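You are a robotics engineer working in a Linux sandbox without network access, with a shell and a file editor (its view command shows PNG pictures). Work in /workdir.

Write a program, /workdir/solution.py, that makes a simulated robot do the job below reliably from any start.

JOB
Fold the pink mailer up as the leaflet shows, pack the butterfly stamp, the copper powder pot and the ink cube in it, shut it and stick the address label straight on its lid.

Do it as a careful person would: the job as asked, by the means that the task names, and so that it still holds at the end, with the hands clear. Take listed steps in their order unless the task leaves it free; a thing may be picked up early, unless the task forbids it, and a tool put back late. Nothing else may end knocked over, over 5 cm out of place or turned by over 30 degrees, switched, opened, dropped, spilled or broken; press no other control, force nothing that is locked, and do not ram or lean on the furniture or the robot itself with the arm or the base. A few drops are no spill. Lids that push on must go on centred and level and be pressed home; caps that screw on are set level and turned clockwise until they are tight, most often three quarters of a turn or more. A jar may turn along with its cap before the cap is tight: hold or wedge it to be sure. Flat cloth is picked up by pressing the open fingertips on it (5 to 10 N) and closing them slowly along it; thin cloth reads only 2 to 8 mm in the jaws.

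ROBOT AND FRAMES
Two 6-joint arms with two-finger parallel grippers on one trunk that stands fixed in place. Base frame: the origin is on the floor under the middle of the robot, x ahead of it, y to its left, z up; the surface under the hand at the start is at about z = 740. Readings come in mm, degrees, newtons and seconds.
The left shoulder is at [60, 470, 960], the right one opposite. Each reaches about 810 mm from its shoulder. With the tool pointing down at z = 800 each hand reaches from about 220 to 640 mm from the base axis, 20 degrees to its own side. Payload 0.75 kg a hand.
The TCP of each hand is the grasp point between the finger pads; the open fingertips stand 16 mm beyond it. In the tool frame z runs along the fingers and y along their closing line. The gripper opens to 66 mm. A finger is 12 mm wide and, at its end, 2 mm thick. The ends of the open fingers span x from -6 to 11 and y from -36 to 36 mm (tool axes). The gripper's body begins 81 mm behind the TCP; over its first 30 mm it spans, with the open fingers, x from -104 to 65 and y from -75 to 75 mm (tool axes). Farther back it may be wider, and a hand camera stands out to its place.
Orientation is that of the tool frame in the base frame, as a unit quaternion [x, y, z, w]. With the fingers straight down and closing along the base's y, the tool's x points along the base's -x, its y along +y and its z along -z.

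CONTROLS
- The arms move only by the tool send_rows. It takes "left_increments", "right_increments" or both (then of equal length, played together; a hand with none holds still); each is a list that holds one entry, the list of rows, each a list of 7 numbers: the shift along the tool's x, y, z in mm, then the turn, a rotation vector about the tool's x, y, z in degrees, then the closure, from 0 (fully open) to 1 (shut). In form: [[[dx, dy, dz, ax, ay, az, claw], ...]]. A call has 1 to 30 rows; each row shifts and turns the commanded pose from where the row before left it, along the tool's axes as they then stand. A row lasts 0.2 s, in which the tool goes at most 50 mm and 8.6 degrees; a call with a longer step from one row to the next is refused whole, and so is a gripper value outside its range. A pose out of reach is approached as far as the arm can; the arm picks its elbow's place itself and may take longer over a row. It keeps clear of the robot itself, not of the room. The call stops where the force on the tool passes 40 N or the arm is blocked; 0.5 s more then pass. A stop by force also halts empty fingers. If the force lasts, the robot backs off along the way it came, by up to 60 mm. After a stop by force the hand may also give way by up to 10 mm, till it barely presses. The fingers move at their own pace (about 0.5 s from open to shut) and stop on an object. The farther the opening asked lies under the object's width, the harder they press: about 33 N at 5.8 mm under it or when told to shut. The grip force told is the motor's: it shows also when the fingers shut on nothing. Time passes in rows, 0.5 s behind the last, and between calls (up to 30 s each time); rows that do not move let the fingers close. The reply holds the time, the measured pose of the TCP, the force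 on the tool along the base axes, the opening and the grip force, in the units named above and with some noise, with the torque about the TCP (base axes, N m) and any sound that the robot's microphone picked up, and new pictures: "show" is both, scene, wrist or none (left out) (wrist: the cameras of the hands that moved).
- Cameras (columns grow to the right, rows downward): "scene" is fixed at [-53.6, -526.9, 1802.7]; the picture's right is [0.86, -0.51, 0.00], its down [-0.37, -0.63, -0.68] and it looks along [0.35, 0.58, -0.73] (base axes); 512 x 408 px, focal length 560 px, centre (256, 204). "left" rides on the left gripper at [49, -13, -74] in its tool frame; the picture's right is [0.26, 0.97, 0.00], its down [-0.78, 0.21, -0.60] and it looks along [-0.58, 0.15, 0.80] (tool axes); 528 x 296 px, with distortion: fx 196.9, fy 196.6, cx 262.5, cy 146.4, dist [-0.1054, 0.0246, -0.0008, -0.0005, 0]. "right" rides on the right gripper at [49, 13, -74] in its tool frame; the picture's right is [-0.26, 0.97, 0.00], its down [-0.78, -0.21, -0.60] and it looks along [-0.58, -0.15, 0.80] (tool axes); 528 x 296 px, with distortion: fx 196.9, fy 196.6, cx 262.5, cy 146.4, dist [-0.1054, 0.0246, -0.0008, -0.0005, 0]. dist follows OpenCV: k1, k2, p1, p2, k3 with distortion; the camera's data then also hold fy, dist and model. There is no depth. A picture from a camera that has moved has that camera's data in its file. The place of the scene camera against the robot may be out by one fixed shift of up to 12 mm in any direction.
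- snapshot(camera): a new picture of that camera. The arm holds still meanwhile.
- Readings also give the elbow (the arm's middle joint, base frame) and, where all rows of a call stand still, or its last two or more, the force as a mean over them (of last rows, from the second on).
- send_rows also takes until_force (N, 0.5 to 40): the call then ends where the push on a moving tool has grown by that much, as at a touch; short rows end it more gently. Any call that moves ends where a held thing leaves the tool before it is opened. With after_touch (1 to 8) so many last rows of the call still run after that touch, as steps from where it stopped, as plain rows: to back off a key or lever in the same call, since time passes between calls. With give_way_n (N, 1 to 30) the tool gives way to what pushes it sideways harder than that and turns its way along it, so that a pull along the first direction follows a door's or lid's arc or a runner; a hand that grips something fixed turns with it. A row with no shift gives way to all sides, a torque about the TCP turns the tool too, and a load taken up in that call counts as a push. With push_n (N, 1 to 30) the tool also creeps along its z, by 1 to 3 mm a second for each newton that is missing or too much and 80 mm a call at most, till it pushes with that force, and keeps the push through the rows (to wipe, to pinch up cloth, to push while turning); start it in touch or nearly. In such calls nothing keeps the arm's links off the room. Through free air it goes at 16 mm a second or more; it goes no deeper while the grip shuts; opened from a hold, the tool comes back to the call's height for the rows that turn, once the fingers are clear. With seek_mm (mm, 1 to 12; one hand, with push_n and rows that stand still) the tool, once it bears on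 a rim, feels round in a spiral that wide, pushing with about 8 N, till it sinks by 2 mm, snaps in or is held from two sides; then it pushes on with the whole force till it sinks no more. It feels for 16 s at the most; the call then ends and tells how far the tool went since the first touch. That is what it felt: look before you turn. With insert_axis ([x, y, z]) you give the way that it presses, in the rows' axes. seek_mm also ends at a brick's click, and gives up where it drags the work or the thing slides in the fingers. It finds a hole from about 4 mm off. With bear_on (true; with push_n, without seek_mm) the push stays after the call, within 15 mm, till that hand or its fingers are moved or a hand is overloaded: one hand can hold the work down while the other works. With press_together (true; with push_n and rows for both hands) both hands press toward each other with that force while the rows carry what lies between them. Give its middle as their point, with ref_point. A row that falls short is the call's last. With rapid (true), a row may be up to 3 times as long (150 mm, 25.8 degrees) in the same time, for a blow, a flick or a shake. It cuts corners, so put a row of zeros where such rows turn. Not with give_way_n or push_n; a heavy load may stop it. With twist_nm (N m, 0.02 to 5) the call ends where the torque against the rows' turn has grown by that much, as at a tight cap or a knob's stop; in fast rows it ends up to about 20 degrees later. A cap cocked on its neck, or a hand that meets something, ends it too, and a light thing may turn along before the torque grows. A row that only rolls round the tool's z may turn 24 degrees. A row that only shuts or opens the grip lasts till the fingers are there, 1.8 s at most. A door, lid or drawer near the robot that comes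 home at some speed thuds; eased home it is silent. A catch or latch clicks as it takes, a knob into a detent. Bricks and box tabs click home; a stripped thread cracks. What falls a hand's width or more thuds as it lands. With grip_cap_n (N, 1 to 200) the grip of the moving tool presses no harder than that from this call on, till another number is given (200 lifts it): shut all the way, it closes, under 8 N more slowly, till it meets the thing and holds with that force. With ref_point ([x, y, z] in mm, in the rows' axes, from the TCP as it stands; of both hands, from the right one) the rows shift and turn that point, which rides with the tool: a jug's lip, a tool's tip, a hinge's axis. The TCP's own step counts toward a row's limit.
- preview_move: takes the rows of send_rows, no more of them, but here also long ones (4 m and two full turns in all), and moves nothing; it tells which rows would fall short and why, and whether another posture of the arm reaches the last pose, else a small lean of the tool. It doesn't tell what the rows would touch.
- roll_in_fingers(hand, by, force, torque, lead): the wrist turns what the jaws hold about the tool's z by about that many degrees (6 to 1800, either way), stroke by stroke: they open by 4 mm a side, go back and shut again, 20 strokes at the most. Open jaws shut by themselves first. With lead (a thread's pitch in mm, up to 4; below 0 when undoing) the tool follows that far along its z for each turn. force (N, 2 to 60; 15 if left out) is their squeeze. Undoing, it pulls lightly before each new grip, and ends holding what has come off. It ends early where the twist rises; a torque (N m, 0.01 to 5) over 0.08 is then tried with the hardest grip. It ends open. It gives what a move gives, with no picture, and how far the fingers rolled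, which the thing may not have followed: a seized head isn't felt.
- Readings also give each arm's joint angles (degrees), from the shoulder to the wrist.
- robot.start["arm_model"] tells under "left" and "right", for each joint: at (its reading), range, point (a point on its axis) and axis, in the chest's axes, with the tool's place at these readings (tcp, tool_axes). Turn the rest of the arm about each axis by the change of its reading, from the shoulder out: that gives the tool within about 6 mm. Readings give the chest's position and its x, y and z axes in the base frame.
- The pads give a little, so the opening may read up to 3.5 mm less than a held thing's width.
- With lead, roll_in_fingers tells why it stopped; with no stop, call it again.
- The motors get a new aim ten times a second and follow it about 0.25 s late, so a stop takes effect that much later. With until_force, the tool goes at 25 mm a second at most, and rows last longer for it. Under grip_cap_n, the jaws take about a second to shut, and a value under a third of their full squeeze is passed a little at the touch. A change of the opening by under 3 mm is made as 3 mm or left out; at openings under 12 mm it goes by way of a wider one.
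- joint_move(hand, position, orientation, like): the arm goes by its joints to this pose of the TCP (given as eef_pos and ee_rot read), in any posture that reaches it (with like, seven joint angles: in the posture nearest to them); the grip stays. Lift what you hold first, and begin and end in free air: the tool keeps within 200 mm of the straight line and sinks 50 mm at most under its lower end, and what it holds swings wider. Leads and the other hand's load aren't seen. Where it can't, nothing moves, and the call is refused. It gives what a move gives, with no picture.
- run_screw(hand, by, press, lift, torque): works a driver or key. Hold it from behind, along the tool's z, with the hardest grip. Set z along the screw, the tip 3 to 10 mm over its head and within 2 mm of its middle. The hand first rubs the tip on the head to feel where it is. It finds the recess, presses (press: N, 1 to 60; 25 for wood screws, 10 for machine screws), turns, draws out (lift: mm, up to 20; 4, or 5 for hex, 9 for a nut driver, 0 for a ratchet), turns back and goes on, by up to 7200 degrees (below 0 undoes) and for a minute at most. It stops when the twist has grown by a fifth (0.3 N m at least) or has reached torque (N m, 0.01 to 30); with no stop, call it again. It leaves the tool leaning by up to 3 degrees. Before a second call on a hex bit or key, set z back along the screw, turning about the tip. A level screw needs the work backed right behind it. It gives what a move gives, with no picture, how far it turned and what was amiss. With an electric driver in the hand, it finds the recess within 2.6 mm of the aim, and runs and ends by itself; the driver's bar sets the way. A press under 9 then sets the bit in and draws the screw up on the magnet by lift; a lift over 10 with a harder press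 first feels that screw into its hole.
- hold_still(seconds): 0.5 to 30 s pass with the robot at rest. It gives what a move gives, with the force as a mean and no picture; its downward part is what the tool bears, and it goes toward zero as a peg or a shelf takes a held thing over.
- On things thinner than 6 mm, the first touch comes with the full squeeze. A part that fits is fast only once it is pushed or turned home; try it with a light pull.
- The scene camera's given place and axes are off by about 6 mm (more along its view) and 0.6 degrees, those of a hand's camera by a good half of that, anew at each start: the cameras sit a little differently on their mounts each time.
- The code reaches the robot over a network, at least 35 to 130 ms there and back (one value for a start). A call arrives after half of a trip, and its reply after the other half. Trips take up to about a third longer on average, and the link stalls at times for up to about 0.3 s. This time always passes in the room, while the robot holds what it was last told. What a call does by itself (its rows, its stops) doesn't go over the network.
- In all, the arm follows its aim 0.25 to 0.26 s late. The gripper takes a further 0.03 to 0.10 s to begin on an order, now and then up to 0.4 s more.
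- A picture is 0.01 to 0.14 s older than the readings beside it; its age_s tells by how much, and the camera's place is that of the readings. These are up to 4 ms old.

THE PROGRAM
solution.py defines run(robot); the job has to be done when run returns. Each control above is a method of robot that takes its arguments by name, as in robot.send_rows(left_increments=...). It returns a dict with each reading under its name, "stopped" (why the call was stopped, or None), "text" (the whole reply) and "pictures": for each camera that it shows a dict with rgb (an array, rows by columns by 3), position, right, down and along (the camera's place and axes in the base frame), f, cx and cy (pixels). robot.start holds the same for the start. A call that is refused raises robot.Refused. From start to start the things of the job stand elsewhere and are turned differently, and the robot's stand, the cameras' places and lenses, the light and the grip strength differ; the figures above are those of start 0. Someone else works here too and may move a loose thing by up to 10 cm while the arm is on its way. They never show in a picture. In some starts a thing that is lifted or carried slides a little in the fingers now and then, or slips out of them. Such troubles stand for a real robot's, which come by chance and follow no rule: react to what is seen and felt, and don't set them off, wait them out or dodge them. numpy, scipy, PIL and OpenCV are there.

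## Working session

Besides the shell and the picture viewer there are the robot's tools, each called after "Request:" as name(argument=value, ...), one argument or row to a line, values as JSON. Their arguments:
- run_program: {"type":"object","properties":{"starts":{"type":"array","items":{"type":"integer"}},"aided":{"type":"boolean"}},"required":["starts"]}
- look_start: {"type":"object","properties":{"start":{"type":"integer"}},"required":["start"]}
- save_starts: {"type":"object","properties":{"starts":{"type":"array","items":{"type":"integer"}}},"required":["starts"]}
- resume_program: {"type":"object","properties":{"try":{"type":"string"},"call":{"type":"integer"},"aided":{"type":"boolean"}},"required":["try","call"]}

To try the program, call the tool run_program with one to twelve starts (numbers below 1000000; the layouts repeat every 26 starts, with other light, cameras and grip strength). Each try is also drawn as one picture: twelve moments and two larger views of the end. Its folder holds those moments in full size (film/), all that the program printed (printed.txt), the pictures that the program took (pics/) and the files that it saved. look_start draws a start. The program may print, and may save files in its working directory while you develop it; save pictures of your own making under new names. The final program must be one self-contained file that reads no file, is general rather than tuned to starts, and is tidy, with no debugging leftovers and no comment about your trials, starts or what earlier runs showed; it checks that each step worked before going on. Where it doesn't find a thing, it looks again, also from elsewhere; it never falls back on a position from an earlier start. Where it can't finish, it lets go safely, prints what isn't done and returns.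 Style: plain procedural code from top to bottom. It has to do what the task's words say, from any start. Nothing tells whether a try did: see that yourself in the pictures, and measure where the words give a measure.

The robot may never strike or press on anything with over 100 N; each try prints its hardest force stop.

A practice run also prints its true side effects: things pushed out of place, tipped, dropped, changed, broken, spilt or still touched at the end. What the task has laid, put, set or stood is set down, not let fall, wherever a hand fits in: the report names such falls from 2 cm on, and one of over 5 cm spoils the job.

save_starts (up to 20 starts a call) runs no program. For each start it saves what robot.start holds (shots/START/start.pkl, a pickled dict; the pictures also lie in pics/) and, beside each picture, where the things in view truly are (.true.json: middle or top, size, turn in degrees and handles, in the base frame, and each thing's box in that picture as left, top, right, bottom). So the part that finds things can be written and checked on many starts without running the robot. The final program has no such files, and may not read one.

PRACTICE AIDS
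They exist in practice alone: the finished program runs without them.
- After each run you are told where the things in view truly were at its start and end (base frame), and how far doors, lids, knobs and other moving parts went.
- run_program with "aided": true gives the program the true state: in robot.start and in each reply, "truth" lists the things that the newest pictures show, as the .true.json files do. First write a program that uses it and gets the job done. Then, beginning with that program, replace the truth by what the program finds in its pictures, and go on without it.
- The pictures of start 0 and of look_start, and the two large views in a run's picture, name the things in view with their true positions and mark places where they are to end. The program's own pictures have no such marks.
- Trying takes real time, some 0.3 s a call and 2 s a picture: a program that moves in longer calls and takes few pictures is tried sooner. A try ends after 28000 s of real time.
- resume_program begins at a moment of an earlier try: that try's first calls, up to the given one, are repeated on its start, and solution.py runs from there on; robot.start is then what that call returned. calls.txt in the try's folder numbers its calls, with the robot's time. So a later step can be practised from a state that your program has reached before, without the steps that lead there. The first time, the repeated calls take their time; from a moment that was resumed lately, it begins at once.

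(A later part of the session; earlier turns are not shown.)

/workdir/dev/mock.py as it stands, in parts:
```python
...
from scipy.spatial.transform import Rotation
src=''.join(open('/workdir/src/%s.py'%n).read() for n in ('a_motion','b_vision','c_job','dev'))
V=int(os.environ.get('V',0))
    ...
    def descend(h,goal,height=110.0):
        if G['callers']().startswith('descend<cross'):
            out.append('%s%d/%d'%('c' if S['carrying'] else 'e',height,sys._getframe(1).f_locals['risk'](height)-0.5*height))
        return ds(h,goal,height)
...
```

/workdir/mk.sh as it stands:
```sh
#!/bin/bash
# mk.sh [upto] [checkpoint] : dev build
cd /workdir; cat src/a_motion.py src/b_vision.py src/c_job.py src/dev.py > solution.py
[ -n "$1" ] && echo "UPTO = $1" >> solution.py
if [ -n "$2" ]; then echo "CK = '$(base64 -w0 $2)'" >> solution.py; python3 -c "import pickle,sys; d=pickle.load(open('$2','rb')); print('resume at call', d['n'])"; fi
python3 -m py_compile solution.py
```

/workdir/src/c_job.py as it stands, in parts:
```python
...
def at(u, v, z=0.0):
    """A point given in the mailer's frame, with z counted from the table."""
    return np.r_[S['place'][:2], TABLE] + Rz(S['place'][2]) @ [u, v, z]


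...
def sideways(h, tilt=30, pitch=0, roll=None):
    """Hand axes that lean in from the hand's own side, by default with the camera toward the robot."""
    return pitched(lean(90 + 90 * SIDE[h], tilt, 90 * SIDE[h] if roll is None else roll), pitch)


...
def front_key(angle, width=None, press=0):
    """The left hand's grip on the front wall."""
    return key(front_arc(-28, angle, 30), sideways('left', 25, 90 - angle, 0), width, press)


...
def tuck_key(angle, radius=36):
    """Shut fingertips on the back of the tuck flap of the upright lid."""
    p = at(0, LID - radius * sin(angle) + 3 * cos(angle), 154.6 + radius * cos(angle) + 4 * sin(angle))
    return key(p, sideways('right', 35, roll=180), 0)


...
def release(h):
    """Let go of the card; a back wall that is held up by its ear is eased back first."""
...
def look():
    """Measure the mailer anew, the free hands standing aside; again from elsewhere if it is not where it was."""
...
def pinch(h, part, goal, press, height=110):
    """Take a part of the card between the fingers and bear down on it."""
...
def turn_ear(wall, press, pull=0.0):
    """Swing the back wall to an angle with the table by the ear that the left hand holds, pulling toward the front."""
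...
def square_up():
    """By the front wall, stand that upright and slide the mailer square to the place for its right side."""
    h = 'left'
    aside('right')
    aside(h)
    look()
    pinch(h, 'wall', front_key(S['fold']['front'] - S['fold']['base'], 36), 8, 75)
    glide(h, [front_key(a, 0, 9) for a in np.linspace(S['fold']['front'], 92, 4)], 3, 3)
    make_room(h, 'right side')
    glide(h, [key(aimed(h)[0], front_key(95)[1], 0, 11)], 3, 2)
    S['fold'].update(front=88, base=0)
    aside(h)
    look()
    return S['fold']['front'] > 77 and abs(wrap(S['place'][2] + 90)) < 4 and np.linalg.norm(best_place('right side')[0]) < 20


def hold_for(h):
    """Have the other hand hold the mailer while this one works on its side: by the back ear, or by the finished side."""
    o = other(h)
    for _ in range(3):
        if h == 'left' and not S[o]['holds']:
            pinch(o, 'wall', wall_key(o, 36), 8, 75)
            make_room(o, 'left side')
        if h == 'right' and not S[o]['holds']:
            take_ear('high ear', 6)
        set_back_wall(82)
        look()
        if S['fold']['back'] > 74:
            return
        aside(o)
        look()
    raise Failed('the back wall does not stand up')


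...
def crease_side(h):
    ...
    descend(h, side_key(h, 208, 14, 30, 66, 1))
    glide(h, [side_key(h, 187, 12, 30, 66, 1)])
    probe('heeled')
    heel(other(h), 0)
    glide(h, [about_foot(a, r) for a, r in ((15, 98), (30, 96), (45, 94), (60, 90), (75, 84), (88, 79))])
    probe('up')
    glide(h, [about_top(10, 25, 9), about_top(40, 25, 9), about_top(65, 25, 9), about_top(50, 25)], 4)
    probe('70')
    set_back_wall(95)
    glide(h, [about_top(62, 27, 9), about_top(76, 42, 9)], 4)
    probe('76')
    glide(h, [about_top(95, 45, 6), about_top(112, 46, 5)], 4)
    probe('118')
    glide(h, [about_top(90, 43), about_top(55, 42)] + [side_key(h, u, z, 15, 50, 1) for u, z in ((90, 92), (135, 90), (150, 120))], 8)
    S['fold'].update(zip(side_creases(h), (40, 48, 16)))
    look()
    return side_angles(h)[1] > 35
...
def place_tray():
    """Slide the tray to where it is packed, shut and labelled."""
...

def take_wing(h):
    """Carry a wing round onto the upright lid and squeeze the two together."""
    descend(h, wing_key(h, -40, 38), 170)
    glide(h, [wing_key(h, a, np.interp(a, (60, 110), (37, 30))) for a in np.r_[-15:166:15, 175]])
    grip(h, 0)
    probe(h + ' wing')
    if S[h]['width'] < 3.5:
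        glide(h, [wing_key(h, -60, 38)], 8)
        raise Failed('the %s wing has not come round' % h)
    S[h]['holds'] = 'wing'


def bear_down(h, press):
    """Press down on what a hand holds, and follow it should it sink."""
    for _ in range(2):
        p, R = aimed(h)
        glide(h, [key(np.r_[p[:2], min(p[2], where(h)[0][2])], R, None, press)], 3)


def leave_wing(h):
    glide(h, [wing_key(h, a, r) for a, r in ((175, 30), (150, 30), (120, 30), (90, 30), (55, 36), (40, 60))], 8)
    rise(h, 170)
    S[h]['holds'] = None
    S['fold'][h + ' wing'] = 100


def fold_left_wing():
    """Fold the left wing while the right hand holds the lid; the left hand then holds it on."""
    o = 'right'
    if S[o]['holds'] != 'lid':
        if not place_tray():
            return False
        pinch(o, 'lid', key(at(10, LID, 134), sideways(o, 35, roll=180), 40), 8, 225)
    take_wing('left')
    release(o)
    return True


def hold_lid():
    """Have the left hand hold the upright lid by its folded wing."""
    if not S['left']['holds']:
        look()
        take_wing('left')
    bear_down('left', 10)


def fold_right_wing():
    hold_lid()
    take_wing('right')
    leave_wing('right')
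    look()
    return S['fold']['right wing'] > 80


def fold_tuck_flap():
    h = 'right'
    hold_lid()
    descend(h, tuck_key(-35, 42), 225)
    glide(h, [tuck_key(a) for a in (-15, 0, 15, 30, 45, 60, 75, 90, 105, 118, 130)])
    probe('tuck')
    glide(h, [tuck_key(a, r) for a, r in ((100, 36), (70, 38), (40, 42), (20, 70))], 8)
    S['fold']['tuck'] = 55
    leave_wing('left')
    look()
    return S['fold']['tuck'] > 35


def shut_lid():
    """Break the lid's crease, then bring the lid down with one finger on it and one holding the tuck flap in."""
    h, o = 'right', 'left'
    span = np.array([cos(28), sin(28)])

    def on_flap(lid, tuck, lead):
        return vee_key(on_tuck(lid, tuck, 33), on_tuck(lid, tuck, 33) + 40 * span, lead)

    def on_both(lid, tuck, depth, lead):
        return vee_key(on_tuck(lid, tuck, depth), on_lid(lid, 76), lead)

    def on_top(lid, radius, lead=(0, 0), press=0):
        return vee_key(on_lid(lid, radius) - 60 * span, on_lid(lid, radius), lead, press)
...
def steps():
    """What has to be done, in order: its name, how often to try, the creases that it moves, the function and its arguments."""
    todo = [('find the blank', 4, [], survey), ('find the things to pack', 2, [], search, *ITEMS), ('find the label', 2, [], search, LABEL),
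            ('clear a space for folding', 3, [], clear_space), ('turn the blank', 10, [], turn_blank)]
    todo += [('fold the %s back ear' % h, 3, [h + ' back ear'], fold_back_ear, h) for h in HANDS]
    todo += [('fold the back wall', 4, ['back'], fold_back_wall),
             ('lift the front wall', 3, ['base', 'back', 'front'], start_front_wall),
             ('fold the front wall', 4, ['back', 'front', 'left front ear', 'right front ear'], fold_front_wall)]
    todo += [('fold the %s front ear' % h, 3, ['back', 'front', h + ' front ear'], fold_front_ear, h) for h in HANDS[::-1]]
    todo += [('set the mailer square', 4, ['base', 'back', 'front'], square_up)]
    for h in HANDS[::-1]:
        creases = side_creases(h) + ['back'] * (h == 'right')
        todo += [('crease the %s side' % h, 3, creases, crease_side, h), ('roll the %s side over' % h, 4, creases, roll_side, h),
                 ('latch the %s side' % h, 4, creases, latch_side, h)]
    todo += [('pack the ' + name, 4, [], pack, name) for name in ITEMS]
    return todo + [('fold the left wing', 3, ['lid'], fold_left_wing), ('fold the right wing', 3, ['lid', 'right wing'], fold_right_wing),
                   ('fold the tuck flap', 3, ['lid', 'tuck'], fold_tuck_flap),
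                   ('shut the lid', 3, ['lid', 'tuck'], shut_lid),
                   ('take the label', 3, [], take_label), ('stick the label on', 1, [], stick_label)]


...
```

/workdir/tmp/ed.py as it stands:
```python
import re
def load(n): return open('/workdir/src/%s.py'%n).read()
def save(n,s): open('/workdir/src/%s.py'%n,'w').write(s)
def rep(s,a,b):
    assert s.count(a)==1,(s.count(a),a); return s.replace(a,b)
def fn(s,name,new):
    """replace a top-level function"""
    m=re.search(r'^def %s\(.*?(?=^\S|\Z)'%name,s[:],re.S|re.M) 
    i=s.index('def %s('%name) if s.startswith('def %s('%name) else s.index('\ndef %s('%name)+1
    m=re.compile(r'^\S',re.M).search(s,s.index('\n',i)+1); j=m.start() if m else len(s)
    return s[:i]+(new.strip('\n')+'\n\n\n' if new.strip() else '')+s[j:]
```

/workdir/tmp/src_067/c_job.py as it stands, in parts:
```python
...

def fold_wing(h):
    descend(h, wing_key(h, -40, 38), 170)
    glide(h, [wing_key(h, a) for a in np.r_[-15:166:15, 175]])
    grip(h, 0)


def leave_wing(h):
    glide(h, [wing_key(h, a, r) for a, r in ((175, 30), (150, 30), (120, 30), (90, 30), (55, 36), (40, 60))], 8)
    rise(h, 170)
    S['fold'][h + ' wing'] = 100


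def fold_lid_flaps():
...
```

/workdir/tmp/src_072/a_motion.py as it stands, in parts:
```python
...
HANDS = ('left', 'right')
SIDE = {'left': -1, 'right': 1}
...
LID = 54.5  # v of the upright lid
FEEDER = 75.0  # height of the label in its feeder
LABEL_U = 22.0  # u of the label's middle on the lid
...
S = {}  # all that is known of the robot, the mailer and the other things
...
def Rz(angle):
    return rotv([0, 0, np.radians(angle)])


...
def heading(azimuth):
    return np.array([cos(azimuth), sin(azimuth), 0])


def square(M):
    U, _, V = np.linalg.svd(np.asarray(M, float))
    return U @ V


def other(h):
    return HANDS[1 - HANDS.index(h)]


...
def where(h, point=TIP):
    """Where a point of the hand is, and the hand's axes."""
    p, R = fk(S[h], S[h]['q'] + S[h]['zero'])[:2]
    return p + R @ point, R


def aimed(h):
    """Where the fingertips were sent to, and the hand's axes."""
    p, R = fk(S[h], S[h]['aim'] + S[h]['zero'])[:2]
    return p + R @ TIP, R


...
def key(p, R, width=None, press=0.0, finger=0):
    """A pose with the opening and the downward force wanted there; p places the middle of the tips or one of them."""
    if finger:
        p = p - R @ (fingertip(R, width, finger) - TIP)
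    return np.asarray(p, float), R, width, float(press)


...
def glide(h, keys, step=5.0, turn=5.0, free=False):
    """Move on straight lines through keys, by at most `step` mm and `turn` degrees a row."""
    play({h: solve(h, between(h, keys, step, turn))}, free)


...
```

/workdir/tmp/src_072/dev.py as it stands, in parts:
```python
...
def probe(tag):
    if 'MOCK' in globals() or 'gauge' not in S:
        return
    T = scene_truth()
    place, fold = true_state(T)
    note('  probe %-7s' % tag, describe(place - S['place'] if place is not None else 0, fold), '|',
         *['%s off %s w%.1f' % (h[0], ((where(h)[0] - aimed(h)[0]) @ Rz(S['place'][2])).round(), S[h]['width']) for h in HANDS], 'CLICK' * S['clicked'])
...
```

```bash
cd /workdir && cat > tmp/e74.py <<'E'
from ed import *
s=load('c_job')
s=fn(s,'set_back_wall','''
def set_back_wall(*angles):
    """Until the right side locks it, the back wall leans back for that side to pass the lid, then stands square."""
    if not S['latched']:
        for angle in angles:
            turn_ear(angle, 11)
''')
s=s.replace("set_back_wall(95)","set_back_wall(*SQUARE)")
s=rep(s,"""    glide(h, [key(aimed(h)[0], front_key(95)[1], 0, 11)], 3, 2)
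""","""    glide(h, [key(aimed(h)[0], front_key(a)[1], 0, 11) for a in (95, 90)], 3, 2)
""")
s=fn(s,'fold_left_wing','''
def fold_wing(h):
    """Fold a wing while the other hand holds the lid; the left hand then keeps its hold for the tuck flap."""
    o = other(h)
    if S[o]['holds'] != 'lid':
        if not place_tray():
            return False
        pinch(o, 'lid', key(at(SIDE[o] * 10, LID, 134), sideways(o, 35, roll=180), 66), 8, 225)
    take_wing(h)
    release(o)
    return h == 'left' or look() or S['fold']['right wing'] > 80
''')
s=rep(s,"""    take_wing(h)
    release(o)
    return h == 'left' or look() or S['fold']['right wing'] > 80
""","""    take_wing(h)
    if h == 'right':
        leave_wing(h)
    release(o)
    return True
""")
s=fn(s,'hold_lid','')
s=fn(s,'fold_right_wing','')
s=fn(s,'fold_tuck_flap','''
def fold_tuck_flap():
    """Push the tuck flap over near its edge, following the lid as that gives way with the hand that holds it."""
    h, o = 'right', 'left'
    if not S[o]['holds'] and not fold_wing(o):
        return False
    bear_down(o, 10)
    descend(h, tuck_key(-35, 42), 225)
    glide(h, [tuck_key(a, 38) for a in (-15, 0, 15, 30)])
    along = heading(S['place'][2] + 90)
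    for _ in range(12):
        tip = where(h)[0] - 1.4 * ((where(o)[0] - at(0, 51)) @ along) * along
        _, v, z = (tip - at(0, LID, 154.6)) @ Rz(S['place'][2])
        angle = np.degrees(np.arctan2(-v, z))
        probe('%.0f r%.0f' % (angle, np.hypot(v, z)))
        if angle > 97:
            break
        goal, R = tuck_key(min(angle + 24, 112), 38)[:2]
        glide(h, [key(aimed(h)[0] + 0.8 * (goal - tip), R)], 4)
    glide(h, [tuck_key(a, r) for a, r in ((90, 44), (60, 46), (40, 50), (20, 70))], 8)
    S['fold']['tuck'] = 55
    leave_wing(o)
    look()
    return S['fold']['tuck'] > 38
''')
s=rep(s,"""    return todo + [('fold the left wing', 3, ['lid'], fold_left_wing), ('fold the right wing', 3, ['lid', 'right wing'], fold_right_wing),
                   ('fold the tuck flap', 3, ['lid', 'tuck'], fold_tuck_flap),
""","""    todo += [('fold the %s wing' % h, 3, ['lid'], fold_wing, h) for h in HANDS[::-1]]
    return todo + [('fold the tuck flap', 3, ['lid', 'tuck'], fold_tuck_flap),
""")
save('c_job',s)
s=load('a_motion')
s=rep(s,"FEEDER = 75.0","SQUARE = (96, 92.5)  # angles of the hand that bring the back wall to its stop and ease it off\nFEEDER = 75.0")
save('a_motion',s)
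E
cd tmp && python3 e74.py && cd .. && ./mk.sh && cat dev/mock.py | head -60; python3 dev/mock.py 3 0
```

```text
"""Kinematic stand-in: python3 dev/mock.py START...; checks reach and clearances only."""
import sys, pickle, json, glob, numpy as np, os, cv2
from scipy.spatial.transform import Rotation
src=''.join(open('/workdir/src/%s.py'%n).read() for n in ('a_motion','b_vision','c_job','dev'))
V=int(os.environ.get('V',0))
def one(sn):
    start=pickle.load(open(f'/workdir/shots/{sn}/start.pkl','rb'))
    T={}
    for f in glob.glob(f'/workdir/shots/{sn}/pics/*.true.json'):
        for t in json.load(open(f))['things']: T[t['name']]=t
    start['truth']=list(T.values())
    G={'__name__':'sol'}; exec(compile(src,'solution.py','exec'),G); S=G['S']
    GRID={}
    for n,(_,_,_,o) in G['PANELS'].items():
        o=np.array(o,np.float32); g=[(u,v,0) for u in np.arange(o[:,0].min(),o[:,0].max(),9) for v in np.arange(o[:,1].min(),o[:,1].max(),9) if cv2.pointPolygonTest(o,(float(u),float(v)),False)>0]
        GRID[n]=np.array(g+[(*p,0) for p in G['edge_points'](np.vstack([o,o[:1]]),6)[0]])
    out=[]; seenbad={}
    class R:
        Refused=RuntimeError
        def __init__(s): s.start=start; s.r=dict(start,text='t: 0 click'); s.n=0; s.pics=0
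        def send_rows(s,**k):
            s.n+=1; r=dict(s.r)
            for h in ('left','right'):
                rows=k.get(h+'_increments')
                if not rows: continue
                assert len(rows[0])<=30
                for w in rows[0]: assert np.linalg.norm(w[:3])<=50 and np.linalg.norm(w[3:6])<=8.6 and 0<=w[6]<=1
                arm=S[h]; q=arm['aim']; p,Rm=G['fk'](arm,q)[:2]
                r[h+'_eef_pos']=list(p); r[h+'_ee_rot']=list(Rotation.from_matrix(Rm).as_quat()); r[h+'_joint angles']=list(np.insert(np.degrees(q),2,0))
                by=G['callers'](); w=66*(1-rows[0][-1][6]); n=len(rows[0])
                if w<0.1 and ('pinch' in by or 'take_wing' in by or 0<s.r[h+'_gripper_width']==2.5): w=2.5+3*('take_wing' in by)
                if w<0.1 and ('roll_side' in by or 'latch' in by): w=8.4
                if w<0.1 and ('pick_up' in by and by.startswith('grip') or S['carrying'] and h=='left'): w=40
                r[h+'_gripper_width']=w
            r['t']+=0.2*n+0.5; s.r=r; return r
        def snapshot(s,camera): s.pics+=1; return dict(s.r,pictures=start['pictures'])
    play=G['play']
    def checked(paths,free=False,**kw):
        for h,path in paths.items():
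            o=G['other'](h); worst={}
            po,Ro=G['fk'](S[o],S[o]['aim'])[:2]; Bo=G['hand_balls'](o,S[o]['opening']); Po=po+Bo[:,:3]@Ro.T
            frames=G['panel_frames'](S['fold'],S['place']) if 'place' in S and V>1 else {}; keep=[2,3]+list(range(6,18))
            by=G['callers']().replace('checked<','')
            last=S[h]['aim']
            for i,(q,w,_) in enumerate(path):
                if len(paths)>1: po,Ro=G['fk'](S[o],paths[o][i][0])[:2]; Po=po+Bo[:,:3]@Ro.T
                p,Rm=G['fk'](S[h],q)[:2]
                B=G['hand_balls'](h,w); P=p+B[:,:3]@Rm.T
                d={'stand':(np.hypot(np.maximum(P[:,0]-180,0),np.maximum(P[:,2]-833,0))-B[:,3]).min()-6,'table':(P[8:,2]-740-B[8:,3]).min(),
                   'jump':25-np.degrees(np.abs(q-last).max()),'q6':175-abs(np.degrees(q[5]))}
                last=q
                d['other']=(np.linalg.norm(P[:,None]-Po,axis=2)-B[:,3:]-Bo[:,3]).min()
                if 'far' in S: d['leaflet']=(S['far']+15-(P[:,0]+B[:,3]-0.6*(P[:,2]-740)))[np.abs(P[:,1]-T['pink mailer']['centre'][1])<230].min(initial=99)
                for n in S['seen']:
                    if not(('pack' in by or 'clear_space' in by) and n==cur[0] or 'label' in by and n=='address label'): d[n.split()[-1]]=(G['gap'](P,[n])-B[:,3]).min()
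                for n,(Q,t) in frames.items():
                    if n!='base': d[n]=(np.linalg.norm((GRID[n]@Q.T+t)[:,None]-P[keep],axis=2)-B[keep,3]).min()+3
                for k,v in d.items(): worst[k]=min(worst.get(k,99),v)
            if V and worst['jump']<3: print(by,np.degrees([S[h]['aim']]+[x[0] for x in path])[:,3:].round().tolist())
            for k,v in worst.items():
 3 e90/0 c50/0 e90/0 c50/0 e90/0 c50/0 calls 459 t 1139
      fold_front_ear l jump 2
 0 Lear(385,115|1) tray(385,50|0) e90/0 c50/0 e90/0 c50/0 e90/0 c50/0 calls 462 t 1154
      fold_front_ear l jump -35, take_label r q6 0, stick_label r stand 3
```

Request:
run_program(
  starts=[0,19,3,9,6,11],
  aided=true,
)

```text
start 0: the program ran to its end; ended at 1314 s after 676 calls; force stops 0; side effects: none; picture: runs/074_start0/film.png
truly, at the start (base frame, mm): pink mailer middle [328.0, 163.0, 741.0], turned -86.0 degrees; butterfly stamp middle [546.0, 392.0, 752.0], turned 32.0 degrees; pink mailer inside top [332.0, 163.0, 743.0], turned -86.0 degrees; copper powder pot middle [277.0, 418.0, 758.0], turned -10.0 degrees; ink cube middle [353.0, 412.0, 750.0], turned 131.0 degrees; address label middle [466.0, -140.0, 815.0], turned -53.0 degrees; pink mailer left inner wall middle [316.0, 336.0, 741.0], turned to -0.0 degrees (shut 90.0, open 0.0); pink mailer left wall top middle [318.0, 307.0, 741.0], turned to -0.0 degrees (shut 90.0, open 0.0); pink mailer left back ear middle [397.0, 275.0, 741.0], turned to 0.0 degrees (shut 90.0, open 0.0); pink mailer left outer wall middle [320.0, 278.0, 741.0], turned to -0.0 degrees (shut 90.0, open 0.0); pink mailer right inner wall middle [340.0, -11.0, 741.0], turned to -0.0 degrees (shut 90.0, open 0.0);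 pink mailer right wall top middle [338.0, 18.0, 741.0], turned to -0.0 degrees (shut 90.0, open 0.0); pink mailer right front ear middle [259.0, 51.0, 741.0], turned to -0.0 degrees (shut 90.0, open 0.0); pink mailer right outer wall middle [336.0, 48.0, 741.0], turned to -0.0 degrees (shut 90.0, open 0.0); pink mailer left lid wing middle [476.0, 270.0, 741.0], turned to 0.0 degrees (shut 90.0, open 0.0); pink mailer left front ear middle [244.0, 265.0, 741.0], turned to -0.0 degrees (shut 90.0, open 0.0)
truly, at the end (base frame, mm): address label middle [466.0, -140.0, 815.0], turned -53.0 degrees; pink mailer left wall top middle [375.0, 130.0, 794.0], turned to 94.8 degrees (shut 90.0, open 0.0); pink mailer left outer wall middle [375.0, 133.0, 768.0], turned to 89.5 degrees (shut 90.0, open 0.0); pink mailer left lid wing middle [378.0, 118.0, 774.0], turned to 103.3 degrees (shut 90.0, open 0.0); pink mailer left inner wall middle [376.0, 126.0, 768.0], turned to 84.4 degrees (shut 90.0, open 0.0); pink mailer lid middle [391.0, 46.0, 792.0], turned to 91.4 degrees (shut 90.0, open 0.0); pink mailer front wall middle [339.0, 37.0, 768.0], turned to 89.3 degrees (shut 90.0, open 0.0); pink mailer tuck flap middle [342.0, 38.0, 767.0], turned to 88.1 degrees (shut 90.0, open 0.0); label feeder middle [496.0, -117.0, 777.0], turned -53.0 degrees; pink mailer right wall top middle [405.0, -38.0, 795.0], turned to 88.4 degrees (shut 90.0, open 0.0); pink mailer back wall middle [441.0, 55.0, 768.0], turned to 91.1 degrees (shut 90.0, open 0.0); pink mailer right outer wall middle [406.0, -41.0, 768.0], turned to 89.5 degrees (shut 90.0, open 0.0); pink mailer right inner wall middle [405.0, -34.0, 769.0], turned to 90.8 degrees (shut 90.0, open 0.0); pink mailer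 right lid wing middle [404.0, -28.0, 773.0], turned to 93.8 degrees (shut 90.0, open 0.0); mailer leaflet middle [700.0, 145.0, 873.0], turned -90.0 degrees
truly, parts that move: pink mailer left inner wall turns from 90 (shut) to 0 (open) degrees: -0 at the start, -0 to 106.7 on the way, 84.4 at the end; pink mailer left wall top turns from 90 (shut) to 0 (open) degrees: -0 at the start, -0 to 99.4 on the way, 94.8 at the end; pink mailer left back ear turns from 90 (shut) to 0 (open) degrees: 0 at the start, 0 to 172 on the way, 89.4 at the end; pink mailer left outer wall turns from 90 (shut) to 0 (open) degrees: -0 at the start, -0 to 90.5 on the way, 89.5 at the end; pink mailer right inner wall turns from 90 (shut) to 0 (open) degrees: -0 at the start, -0 to 106.3 on the way, 90.8 at the end; pink mailer right wall top turns from 90 (shut) to 0 (open) degrees: -0 at the start, -0 to 99.2 on the way, 88.4 at the end; pink mailer right front ear turns from 90 (shut) to 0 (open) degrees: -0 at the start, -63.9 to 170.1 on the way, 89.4 at the end; pink mailer right outer wall turns from 90 (shut) to 0 (open) degrees: -0 at the start, -0 to 90.5 on the way, 89.5 at the end
Trouble while trying to stick the label on: the right hand cannot reach [251.  76. 890.]
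FAILED step 27 could not stick the label on at call 676: [391.  51. -80.] F=88 B=88 lid=90 tuck=90 Lfe=88 Lbe=88 Lout=90 Ltop=90 Lin=90 Lwing=90 Rfe=88 Rbe=88 Rout=90 Rtop=90 Rin=90 Rwing=90

start 19: the program ran to its end; ended at 1420 s after 688 calls; force stops 0; side effects: none; picture: runs/074_start19/film.png
truly, at the start (base frame, mm): pink mailer middle [303.0, 123.0, 741.0], turned -113.0 degrees; butterfly stamp middle [346.0, 401.0, 752.0], turned 148.0 degrees; pink mailer inside top [307.0, 122.0, 743.0], turned -113.0 degrees; copper powder pot middle [551.0, 281.0, 758.0], turned -150.0 degrees; ink cube middle [292.0, 492.0, 750.0], turned 126.0 degrees; address label middle [429.0, -179.0, 815.0], turned -91.0 degrees; pink mailer right outer wall middle [259.0, 18.0, 741.0], turned to -0.0 degrees (shut 90.0, open 0.0); pink mailer right wall top middle [247.0, -10.0, 741.0], turned to -0.0 degrees (shut 90.0, open 0.0); pink mailer right back ear middle [332.0, -5.0, 741.0], turned to 0.0 degrees (shut 90.0, open 0.0); pink mailer right inner wall middle [236.0, -37.0, 741.0], turned to -0.0 degrees (shut 90.0, open 0.0); pink mailer right front ear middle [191.0, 54.0, 741.0], turned to -0.0 degrees (shut 90.0, open 0.0); pink mailer back wall middle [375.0, 93.0, 741.0], turned to -0.0 degrees (shut 90.0, open 0.0); pink mailer right lid wing middle [409.0, -25.0, 741.0], turned to 0.0 degrees (shut 90.0, open 0.0); pink mailer front wall middle [232.0, 154.0, 741.0], turned to 0.0 degrees (shut 90.0, open 0.0); pink mailer lid middle [446.0, 63.0, 741.0], turned to -0.0 degrees (shut 90.0, open 0.0); pink mailer left back ear middle [416.0, 192.0, 741.0], turned to 0.0 degrees (shut 90.0, open 0.0)
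truly, at the end (base frame, mm): address label middle [407.0, -13.0, 794.0], turned -86.0 degrees; label feeder middle [467.0, -180.0, 777.0], turned -91.0 degrees; pink mailer left wall top middle [401.0, 93.0, 794.0], turned to 93.2 degrees (shut 90.0, open 0.0); pink mailer left outer wall middle [400.0, 97.0, 768.0], turned to 89.5 degrees (shut 90.0, open 0.0); pink mailer left inner wall middle [401.0, 90.0, 768.0], turned to 86.0 degrees (shut 90.0, open 0.0); pink mailer right wall top middle [412.0, -77.0, 795.0], turned to 85.9 degrees (shut 90.0, open 0.0); pink mailer left lid wing middle [402.0, 81.0, 774.0], turned to 103.3 degrees (shut 90.0, open 0.0); pink mailer right outer wall middle [412.0, -80.0, 768.0], turned to 89.5 degrees (shut 90.0, open 0.0); pink mailer right inner wall middle [412.0, -73.0, 769.0], turned to 93.3 degrees (shut 90.0, open 0.0); pink mailer right lid wing middle [412.0, -67.0, 773.0], turned to 95.1 degrees (shut 90.0, open 0.0); pink mailer lid middle [407.0, 8.0, 792.0], turned to 91.5 degrees (shut 90.0, open 0.0); pink mailer front wall middle [355.0, 5.0, 768.0], turned to 89.3 degrees (shut 90.0, open 0.0)
truly, parts that move: pink mailer right outer wall turns from 90 (shut) to 0 (open) degrees: -0 at the start, -0 to 90.5 on the way, 89.5 at the end; pink mailer right wall top turns from 90 (shut) to 0 (open) degrees: -0 at the start, -0 to 98.9 on the way, 85.9 at the end; pink mailer right back ear turns from 90 (shut) to 0 (open) degrees: 0 at the start, 0 to 172 on the way, 89.5 at the end; pink mailer right inner wall turns from 90 (shut) to 0 (open) degrees: -0 at the start, -0 to 105.8 on the way, 93.3 at the end; pink mailer right front ear turns from 90 (shut) to 0 (open) degrees: -0 at the start, -73.5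 to 168.2 on the way, 89.5 at the end; pink mailer back wall turns from 90 (shut) to 0 (open) degrees: -0 at the start, -0 to 91.4 on the way, 91.2 at the end; pink mailer right lid wing turns from 90 (shut) to 0 (open) degrees: 0 at the start, 0 to 172 on the way, 95.1 at the end; pink mailer front wall turns from 90 (shut) to 0 (open) degrees: 0 at the start, 0 to 159.7 on the way, 89.3 at the end
ended after step 27, call 688, 1875 s real

start 3: the program ran to its end; ended at 1443 s after 726 calls; force stops 0; side effects: none; picture: runs/074_start3/film.png
truly, at the start (base frame, mm): pink mailer middle [334.0, 90.0, 741.0], turned -117.0 degrees; butterfly stamp middle [308.0, 331.0, 752.0], turned 8.0 degrees; pink mailer inside top [338.0, 88.0, 743.0], turned -117.0 degrees; copper powder pot middle [473.0, 387.0, 758.0], turned -101.0 degrees; ink cube middle [511.0, 316.0, 750.0], turned -158.0 degrees; address label middle [561.0, -263.0, 815.0], turned -81.0 degrees; pink mailer right back ear middle [354.0, -40.0, 741.0], turned to 0.0 degrees (shut 90.0, open 0.0); pink mailer back wall middle [404.0, 55.0, 741.0], turned to -0.0 degrees (shut 90.0, open 0.0); pink mailer right outer wall middle [282.0, -12.0, 741.0], turned to -0.0 degrees (shut 90.0, open 0.0); pink mailer right wall top middle [268.0, -39.0, 741.0], turned to -0.0 degrees (shut 90.0, open 0.0); pink mailer right lid wing middle [429.0, -66.0, 741.0], turned to 0.0 degrees (shut 90.0, open 0.0); pink mailer left inner wall middle [413.0, 245.0, 741.0], turned to -0.0 degrees (shut 90.0, open 0.0); pink mailer lid middle [472.0, 20.0, 741.0], turned to -0.0 degrees (shut 90.0, open 0.0); pink mailer left wall top middle [400.0, 219.0, 741.0], turned to -0.0 degrees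 (shut 90.0, open 0.0); pink mailer right inner wall middle [255.0, -65.0, 741.0], turned to -0.0 degrees (shut 90.0, open 0.0); pink mailer left front ear middle [315.0, 220.0, 741.0], turned to -0.0 degrees (shut 90.0, open 0.0)
truly, at the end (base frame, mm): address label middle [420.0, -32.0, 794.0], turned -81.0 degrees; pink mailer right wall top middle [426.0, -96.0, 795.0], turned to 83.9 degrees (shut 90.0, open 0.0); pink mailer right outer wall middle [427.0, -100.0, 768.0], turned to 89.5 degrees (shut 90.0, open 0.0); pink mailer left wall top middle [401.0, 72.0, 794.0], turned to 94.8 degrees (shut 90.0, open 0.0); label feeder middle [598.0, -257.0, 777.0], turned -81.0 degrees; pink mailer right inner wall middle [426.0, -93.0, 770.0], turned to 95.3 degrees (shut 90.0, open 0.0); pink mailer right lid wing middle [425.0, -87.0, 773.0], turned to 94.9 degrees (shut 90.0, open 0.0); pink mailer left outer wall middle [400.0, 75.0, 768.0], turned to 89.5 degrees (shut 90.0, open 0.0); pink mailer left inner wall middle [401.0, 68.0, 768.0], turned to 84.4 degrees (shut 90.0, open 0.0); pink mailer left lid wing middle [403.0, 60.0, 774.0], turned to 103.3 degrees (shut 90.0, open 0.0); pink mailer front wall middle [362.0, -20.0, 768.0], turned to 89.3 degrees (shut 90.0, open 0.0); pink mailer tuck flap middle [365.0, -20.0, 767.0], turned to 88.0 degrees (shut 90.0, open 0.0); pink mailer lid middle [414.0, -12.0, 792.0], turned to 91.5 degrees (shut 90.0, open 0.0)
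truly, parts that move: pink mailer right back ear turns from 90 (shut) to 0 (open) degrees: 0 at the start, 0 to 172 on the way, 89.4 at the end; pink mailer back wall turns from 90 (shut) to 0 (open) degrees: -0 at the start, -0 to 91.3 on the way, 91.2 at the end; pink mailer right outer wall turns from 90 (shut) to 0 (open) degrees: -0 at the start, -0 to 90.5 on the way, 89.5 at the end; pink mailer right wall top turns from 90 (shut) to 0 (open) degrees: -0 at the start, -0 to 99.4 on the way, 83.9 at the end; pink mailer right lid wing turns from 90 (shut) to 0 (open) degrees: 0 at the start, -3.3 to 172 on the way, 94.9 at the end; pink mailer left inner wall turns from 90 (shut) to 0 (open) degrees: -0 at the start, -0.1 to 106.6 on the way, 84.4 at the end; pink mailer lid turns from 90 (shut) to 0 (open) degrees: -0 at the start, -1.5 to 91.5 on the way, 91.5 at the end; pink mailer left wall top turns from 90 (shut) to 0 (open) degrees: -0 at the start, -0 to 99.4 on the way, 94.8 at the end
step 4 (turn the blank) took 3 tries
Trouble while trying to pack the butterfly stamp: stopped in row 7 (left hand): the held thing left the tool; the commanded pose is now the measured one
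step 19 (pack the butterfly stamp) took 2 tries
ended after step 27, call 726, 1871 s real

start 9: the program ran to its end; ended at 1489 s after 734 calls; force stops 0; side effects: none; picture: runs/074_start9/film.png
truly, at the start (base frame, mm): pink mailer middle [362.0, 10.0, 741.0], turned -125.0 degrees; butterfly stamp middle [284.0, 213.0, 752.0], turned -16.0 degrees; pink mailer inside top [365.0, 8.0, 743.0], turned -125.0 degrees; copper powder pot middle [428.0, 344.0, 758.0], turned 57.0 degrees; ink cube middle [426.0, 271.0, 750.0], turned 23.0 degrees; address label middle [463.0, -254.0, 815.0], turned -120.0 degrees; pink mailer right outer wall middle [296.0, -84.0, 741.0], turned to -0.0 degrees (shut 90.0, open 0.0); pink mailer right front ear middle [237.0, -34.0, 741.0], turned to -0.0 degrees (shut 90.0, open 0.0); pink mailer right wall top middle [279.0, -109.0, 741.0], turned to -0.0 degrees (shut 90.0, open 0.0); pink mailer right inner wall middle [262.0, -132.0, 741.0], turned to -0.0 degrees (shut 90.0, open 0.0); pink mailer front wall middle [298.0, 55.0, 741.0], turned to 0.0 degrees (shut 90.0, open 0.0); pink mailer right back ear middle [363.0, -122.0, 741.0], turned to 0.0 degrees (shut 90.0, open 0.0); pink mailer back wall middle [426.0, -35.0, 741.0], turned to -0.0 degrees (shut 90.0, open 0.0); pink mailer right lid wing middle [434.0, -157.0, 741.0], turned to 0.0 degrees (shut 90.0, open 0.0); pink mailer left front ear middle [360.0, 142.0, 741.0], turned to -0.0 degrees (shut 90.0, open 0.0); pink mailer left outer wall middle [428.0, 104.0, 741.0], turned to -0.0 degrees (shut 90.0, open 0.0)
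truly, at the end (base frame, mm): address label middle [426.0, -26.0, 794.0], turned -85.0 degrees; label feeder middle [496.0, -273.0, 777.0], turned -120.0 degrees; pink mailer right wall top middle [427.0, -87.0, 795.0], turned to 84.2 degrees (shut 90.0, open 0.0); pink mailer left wall top middle [415.0, 83.0, 795.0], turned to 87.2 degrees (shut 90.0, open 0.0); pink mailer left outer wall middle [415.0, 86.0, 768.0], turned to 89.5 degrees (shut 90.0, open 0.0); pink mailer right inner wall middle [427.0, -83.0, 769.0], turned to 95.0 degrees (shut 90.0, open 0.0); pink mailer left inner wall middle [415.0, 79.0, 769.0], turned to 92.0 degrees (shut 90.0, open 0.0); pink mailer left lid wing middle [416.0, 70.0, 774.0], turned to 103.3 degrees (shut 90.0, open 0.0); pink mailer front wall middle [369.0, -6.0, 768.0], turned to 89.3 degrees (shut 90.0, open 0.0); pink mailer tuck flap middle [372.0, -6.0, 767.0], turned to 88.0 degrees (shut 90.0, open 0.0); pink mailer lid middle [422.0, -2.0, 792.0], turned to 91.5 degrees (shut 90.0, open 0.0)
truly, parts that move: pink mailer right outer wall turns from 90 (shut) to 0 (open) degrees: -0 at the start, -0.1 to 90.5 on the way, 89.5 at the end; pink mailer right front ear turns from 90 (shut) to 0 (open) degrees: -0 at the start, -68.1 to 168.2 on the way, 89.4 at the end; pink mailer right wall top turns from 90 (shut) to 0 (open) degrees: -0 at the start, -0 to 97.8 on the way, 84.2 at the end; pink mailer right inner wall turns from 90 (shut) to 0 (open) degrees: -0 at the start, -0 to 105.7 on the way, 95 at the end; pink mailer front wall turns from 90 (shut) to 0 (open) degrees: 0 at the start, 0 to 158.3 on the way, 89.3 at the end; pink mailer right back ear turns from 90 (shut) to 0 (open) degrees: 0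 at the start, 0 to 172 on the way, 89.4 at the end; pink mailer back wall turns from 90 (shut) to 0 (open) degrees: -0 at the start, -0 to 91.2 on the way, 91.2 at the end; pink mailer right lid wing turns from 90 (shut) to 0 (open) degrees: 0 at the start, -1.4 to 172 on the way, 93 at the end
step 4 (turn the blank) took 3 tries
step 12 (set the mailer square) took 2 tries
ended after step 27, call 734, 1906 s real

start 6: the program ran to its end; ended at 1406 s after 672 calls; force stops 0; side effects: none; picture: runs/074_start6/film.png
truly, at the start (base frame, mm): pink mailer middle [362.0, -18.0, 741.0], turned -76.0 degrees; butterfly stamp middle [448.0, 296.0, 752.0], turned -160.0 degrees; pink mailer inside top [366.0, -17.0, 743.0], turned -76.0 degrees; copper powder pot middle [429.0, 412.0, 758.0], turned -177.0 degrees; ink cube middle [312.0, 316.0, 750.0], turned -143.0 degrees; address label middle [393.0, -330.0, 815.0], turned -79.0 degrees; pink mailer front wall middle [287.0, -37.0, 741.0], turned to 0.0 degrees (shut 90.0, open 0.0); pink mailer right outer wall middle [391.0, -130.0, 741.0], turned to -0.0 degrees (shut 90.0, open 0.0); pink mailer right front ear middle [314.0, -141.0, 741.0], turned to -0.0 degrees (shut 90.0, open 0.0); pink mailer right wall top middle [398.0, -159.0, 741.0], turned to -0.0 degrees (shut 90.0, open 0.0); pink mailer back wall middle [438.0, 1.0, 741.0], turned to -0.0 degrees (shut 90.0, open 0.0); pink mailer right back ear middle [463.0, -103.0, 741.0], turned to 0.0 degrees (shut 90.0, open 0.0); pink mailer right inner wall middle [405.0, -187.0, 741.0], turned to -0.0 degrees (shut 90.0, open 0.0); pink mailer left front ear middle [261.0, 67.0, 741.0], turned to -0.0 degrees (shut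 90.0, open 0.0); pink mailer left outer wall middle [334.0, 93.0, 741.0], turned to -0.0 degrees (shut 90.0, open 0.0); pink mailer left back ear middle [410.0, 105.0, 741.0], turned to 0.0 degrees (shut 90.0, open 0.0)
truly, at the end (base frame, mm): address label middle [428.0, -29.0, 794.0], turned -86.0 degrees; label feeder middle [430.0, -323.0, 777.0], turned -79.0 degrees; pink mailer right wall top middle [428.0, -91.0, 794.0], turned to 92.1 degrees (shut 90.0, open 0.0); pink mailer left wall top middle [417.0, 79.0, 795.0], turned to 88.2 degrees (shut 90.0, open 0.0); pink mailer right outer wall middle [429.0, -94.0, 768.0], turned to 89.5 degrees (shut 90.0, open 0.0); pink mailer right inner wall middle [428.0, -87.0, 769.0], turned to 87.1 degrees (shut 90.0, open 0.0); pink mailer left outer wall middle [417.0, 82.0, 768.0], turned to 89.5 degrees (shut 90.0, open 0.0); pink mailer left lid wing middle [419.0, 66.0, 774.0], turned to 103.3 degrees (shut 90.0, open 0.0); pink mailer front wall middle [371.0, -10.0, 768.0], turned to 89.3 degrees (shut 90.0, open 0.0); pink mailer lid middle [423.0, -6.0, 792.0], turned to 91.5 degrees (shut 90.0, open 0.0)
truly, parts that move: pink mailer front wall turns from 90 (shut) to 0 (open) degrees: 0 at the start, 0 to 154.8 on the way, 89.3 at the end; pink mailer right outer wall turns from 90 (shut) to 0 (open) degrees: -0 at the start, -0 to 90.5 on the way, 89.5 at the end; pink mailer right front ear turns from 90 (shut) to 0 (open) degrees: -0 at the start, -59.4 to 168.2 on the way, 89.4 at the end; pink mailer right wall top turns from 90 (shut) to 0 (open) degrees: -0 at the start, -0 to 98.3 on the way, 92.1 at the end; pink mailer back wall turns from 90 (shut) to 0 (open) degrees: -0 at the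 start, -0 to 91.2 on the way, 91.1 at the end; pink mailer right back ear turns from 90 (shut) to 0 (open) degrees: 0 at the start, 0 to 172 on the way, 89.4 at the end; pink mailer right inner wall turns from 90 (shut) to 0 (open) degrees: -0 at the start, -0 to 106.5 on the way, 87.1 at the end; pink mailer left front ear turns from 90 (shut) to 0 (open) degrees: -0 at the start, -59.4 to 159.5 on the way, 89.4 at the end
ended after step 27, call 672, 1814 s real

start 11: the program ran to its end; ended at 1362 s after 675 calls; force stops 0; side effects: none; picture: runs/074_start11/film.png
truly, at the start (base frame, mm): pink mailer middle [346.0, -3.0, 741.0], turned -83.0 degrees; butterfly stamp middle [357.0, 434.0, 752.0], turned -20.0 degrees; pink mailer inside top [350.0, -3.0, 743.0], turned -83.0 degrees; copper powder pot middle [487.0, 203.0, 758.0], turned 89.0 degrees; ink cube middle [504.0, 373.0, 750.0], turned -10.0 degrees; address label middle [486.0, -287.0, 815.0], turned -86.0 degrees; pink mailer left inner wall middle [326.0, 169.0, 741.0], turned to 0.0 degrees (shut 90.0, open 0.0); pink mailer left wall top middle [329.0, 141.0, 741.0], turned to -0.0 degrees (shut 90.0, open 0.0); pink mailer left outer wall middle [332.0, 111.0, 741.0], turned to -0.0 degrees (shut 90.0, open 0.0); pink mailer front wall middle [268.0, -12.0, 741.0], turned to 0.0 degrees (shut 90.0, open 0.0); pink mailer left back ear middle [409.0, 112.0, 741.0], turned to 0.0 degrees (shut 90.0, open 0.0); pink mailer right front ear middle [282.0, -119.0, 741.0], turned to -0.0 degrees (shut 90.0, open 0.0); pink mailer right outer wall middle [359.0, -118.0, 741.0], turned to -0.0 degrees (shut 90.0, open 0.0); pink mailer left front ear middle [257.0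, 94.0, 741.0], turned to -0.0 degrees (shut 90.0, open 0.0); pink mailer left lid wing middle [489.0, 110.0, 741.0], turned to 0.0 degrees (shut 90.0, open 0.0); pink mailer right wall top middle [362.0, -147.0, 741.0], turned to -0.0 degrees (shut 90.0, open 0.0)
truly, at the end (base frame, mm): address label middle [420.0, -31.0, 794.0], turned -89.0 degrees; label feeder middle [525.0, -284.0, 777.0], turned -87.0 degrees; pink mailer right wall top middle [422.0, -92.0, 794.0], turned to 93.1 degrees (shut 90.0, open 0.0); pink mailer right outer wall middle [422.0, -95.0, 768.0], turned to 89.5 degrees (shut 90.0, open 0.0); pink mailer left wall top middle [418.0, 78.0, 795.0], turned to 85.6 degrees (shut 90.0, open 0.0); pink mailer right inner wall middle [422.0, -88.0, 768.0], turned to 86.1 degrees (shut 90.0, open 0.0); pink mailer right lid wing middle [423.0, -83.0, 773.0], turned to 93.3 degrees (shut 90.0, open 0.0); pink mailer left outer wall middle [418.0, 82.0, 768.0], turned to 89.5 degrees (shut 90.0, open 0.0); pink mailer left inner wall middle [418.0, 75.0, 769.0], turned to 93.6 degrees (shut 90.0, open 0.0); pink mailer left lid wing middle [419.0, 66.0, 774.0], turned to 103.3 degrees (shut 90.0, open 0.0); pink mailer front wall middle [368.0, -8.0, 768.0], turned to 89.3 degrees (shut 90.0, open 0.0); pink mailer lid middle [421.0, -7.0, 792.0], turned to 91.5 degrees (shut 90.0, open 0.0)
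truly, parts that move: pink mailer left inner wall turns from 90 (shut) to 0 (open) degrees: 0 at the start, 0 to 105.4 on the way, 93.6 at the end; pink mailer left wall top turns from 90 (shut) to 0 (open) degrees: -0 at the start, -0 to 99.5 on the way, 85.6 at the end; pink mailer left outer wall turns from 90 (shut) to 0 (open) degrees: -0 at the start, -0 to 90.5 on the way, 89.5 at the end; pink mailer front wall turns from 90 (shut) to 0 (open) degrees: 0 at the start, 0 to 158.6 on the way, 89.3 at the end; pink mailer left back ear turns from 90 (shut) to 0 (open) degrees: 0 at the start, 0 to 172 on the way, 89.4 at the end; pink mailer right front ear turns from 90 (shut) to 0 (open) degrees: -0 at the start, -69.7 to 172 on the way, 89.4 at the end; pink mailer right outer wall turns from 90 (shut) to 0 (open) degrees: -0 at the start, -0.1 to 90.5 on the way, 89.5 at the end; pink mailer left front ear turns from 90 (shut) to 0 (open) degrees: -0 at the start, -69.7 to 167.3 on the way, 89.4 at the end
ended after step 27, call 675, 1803 s real
```

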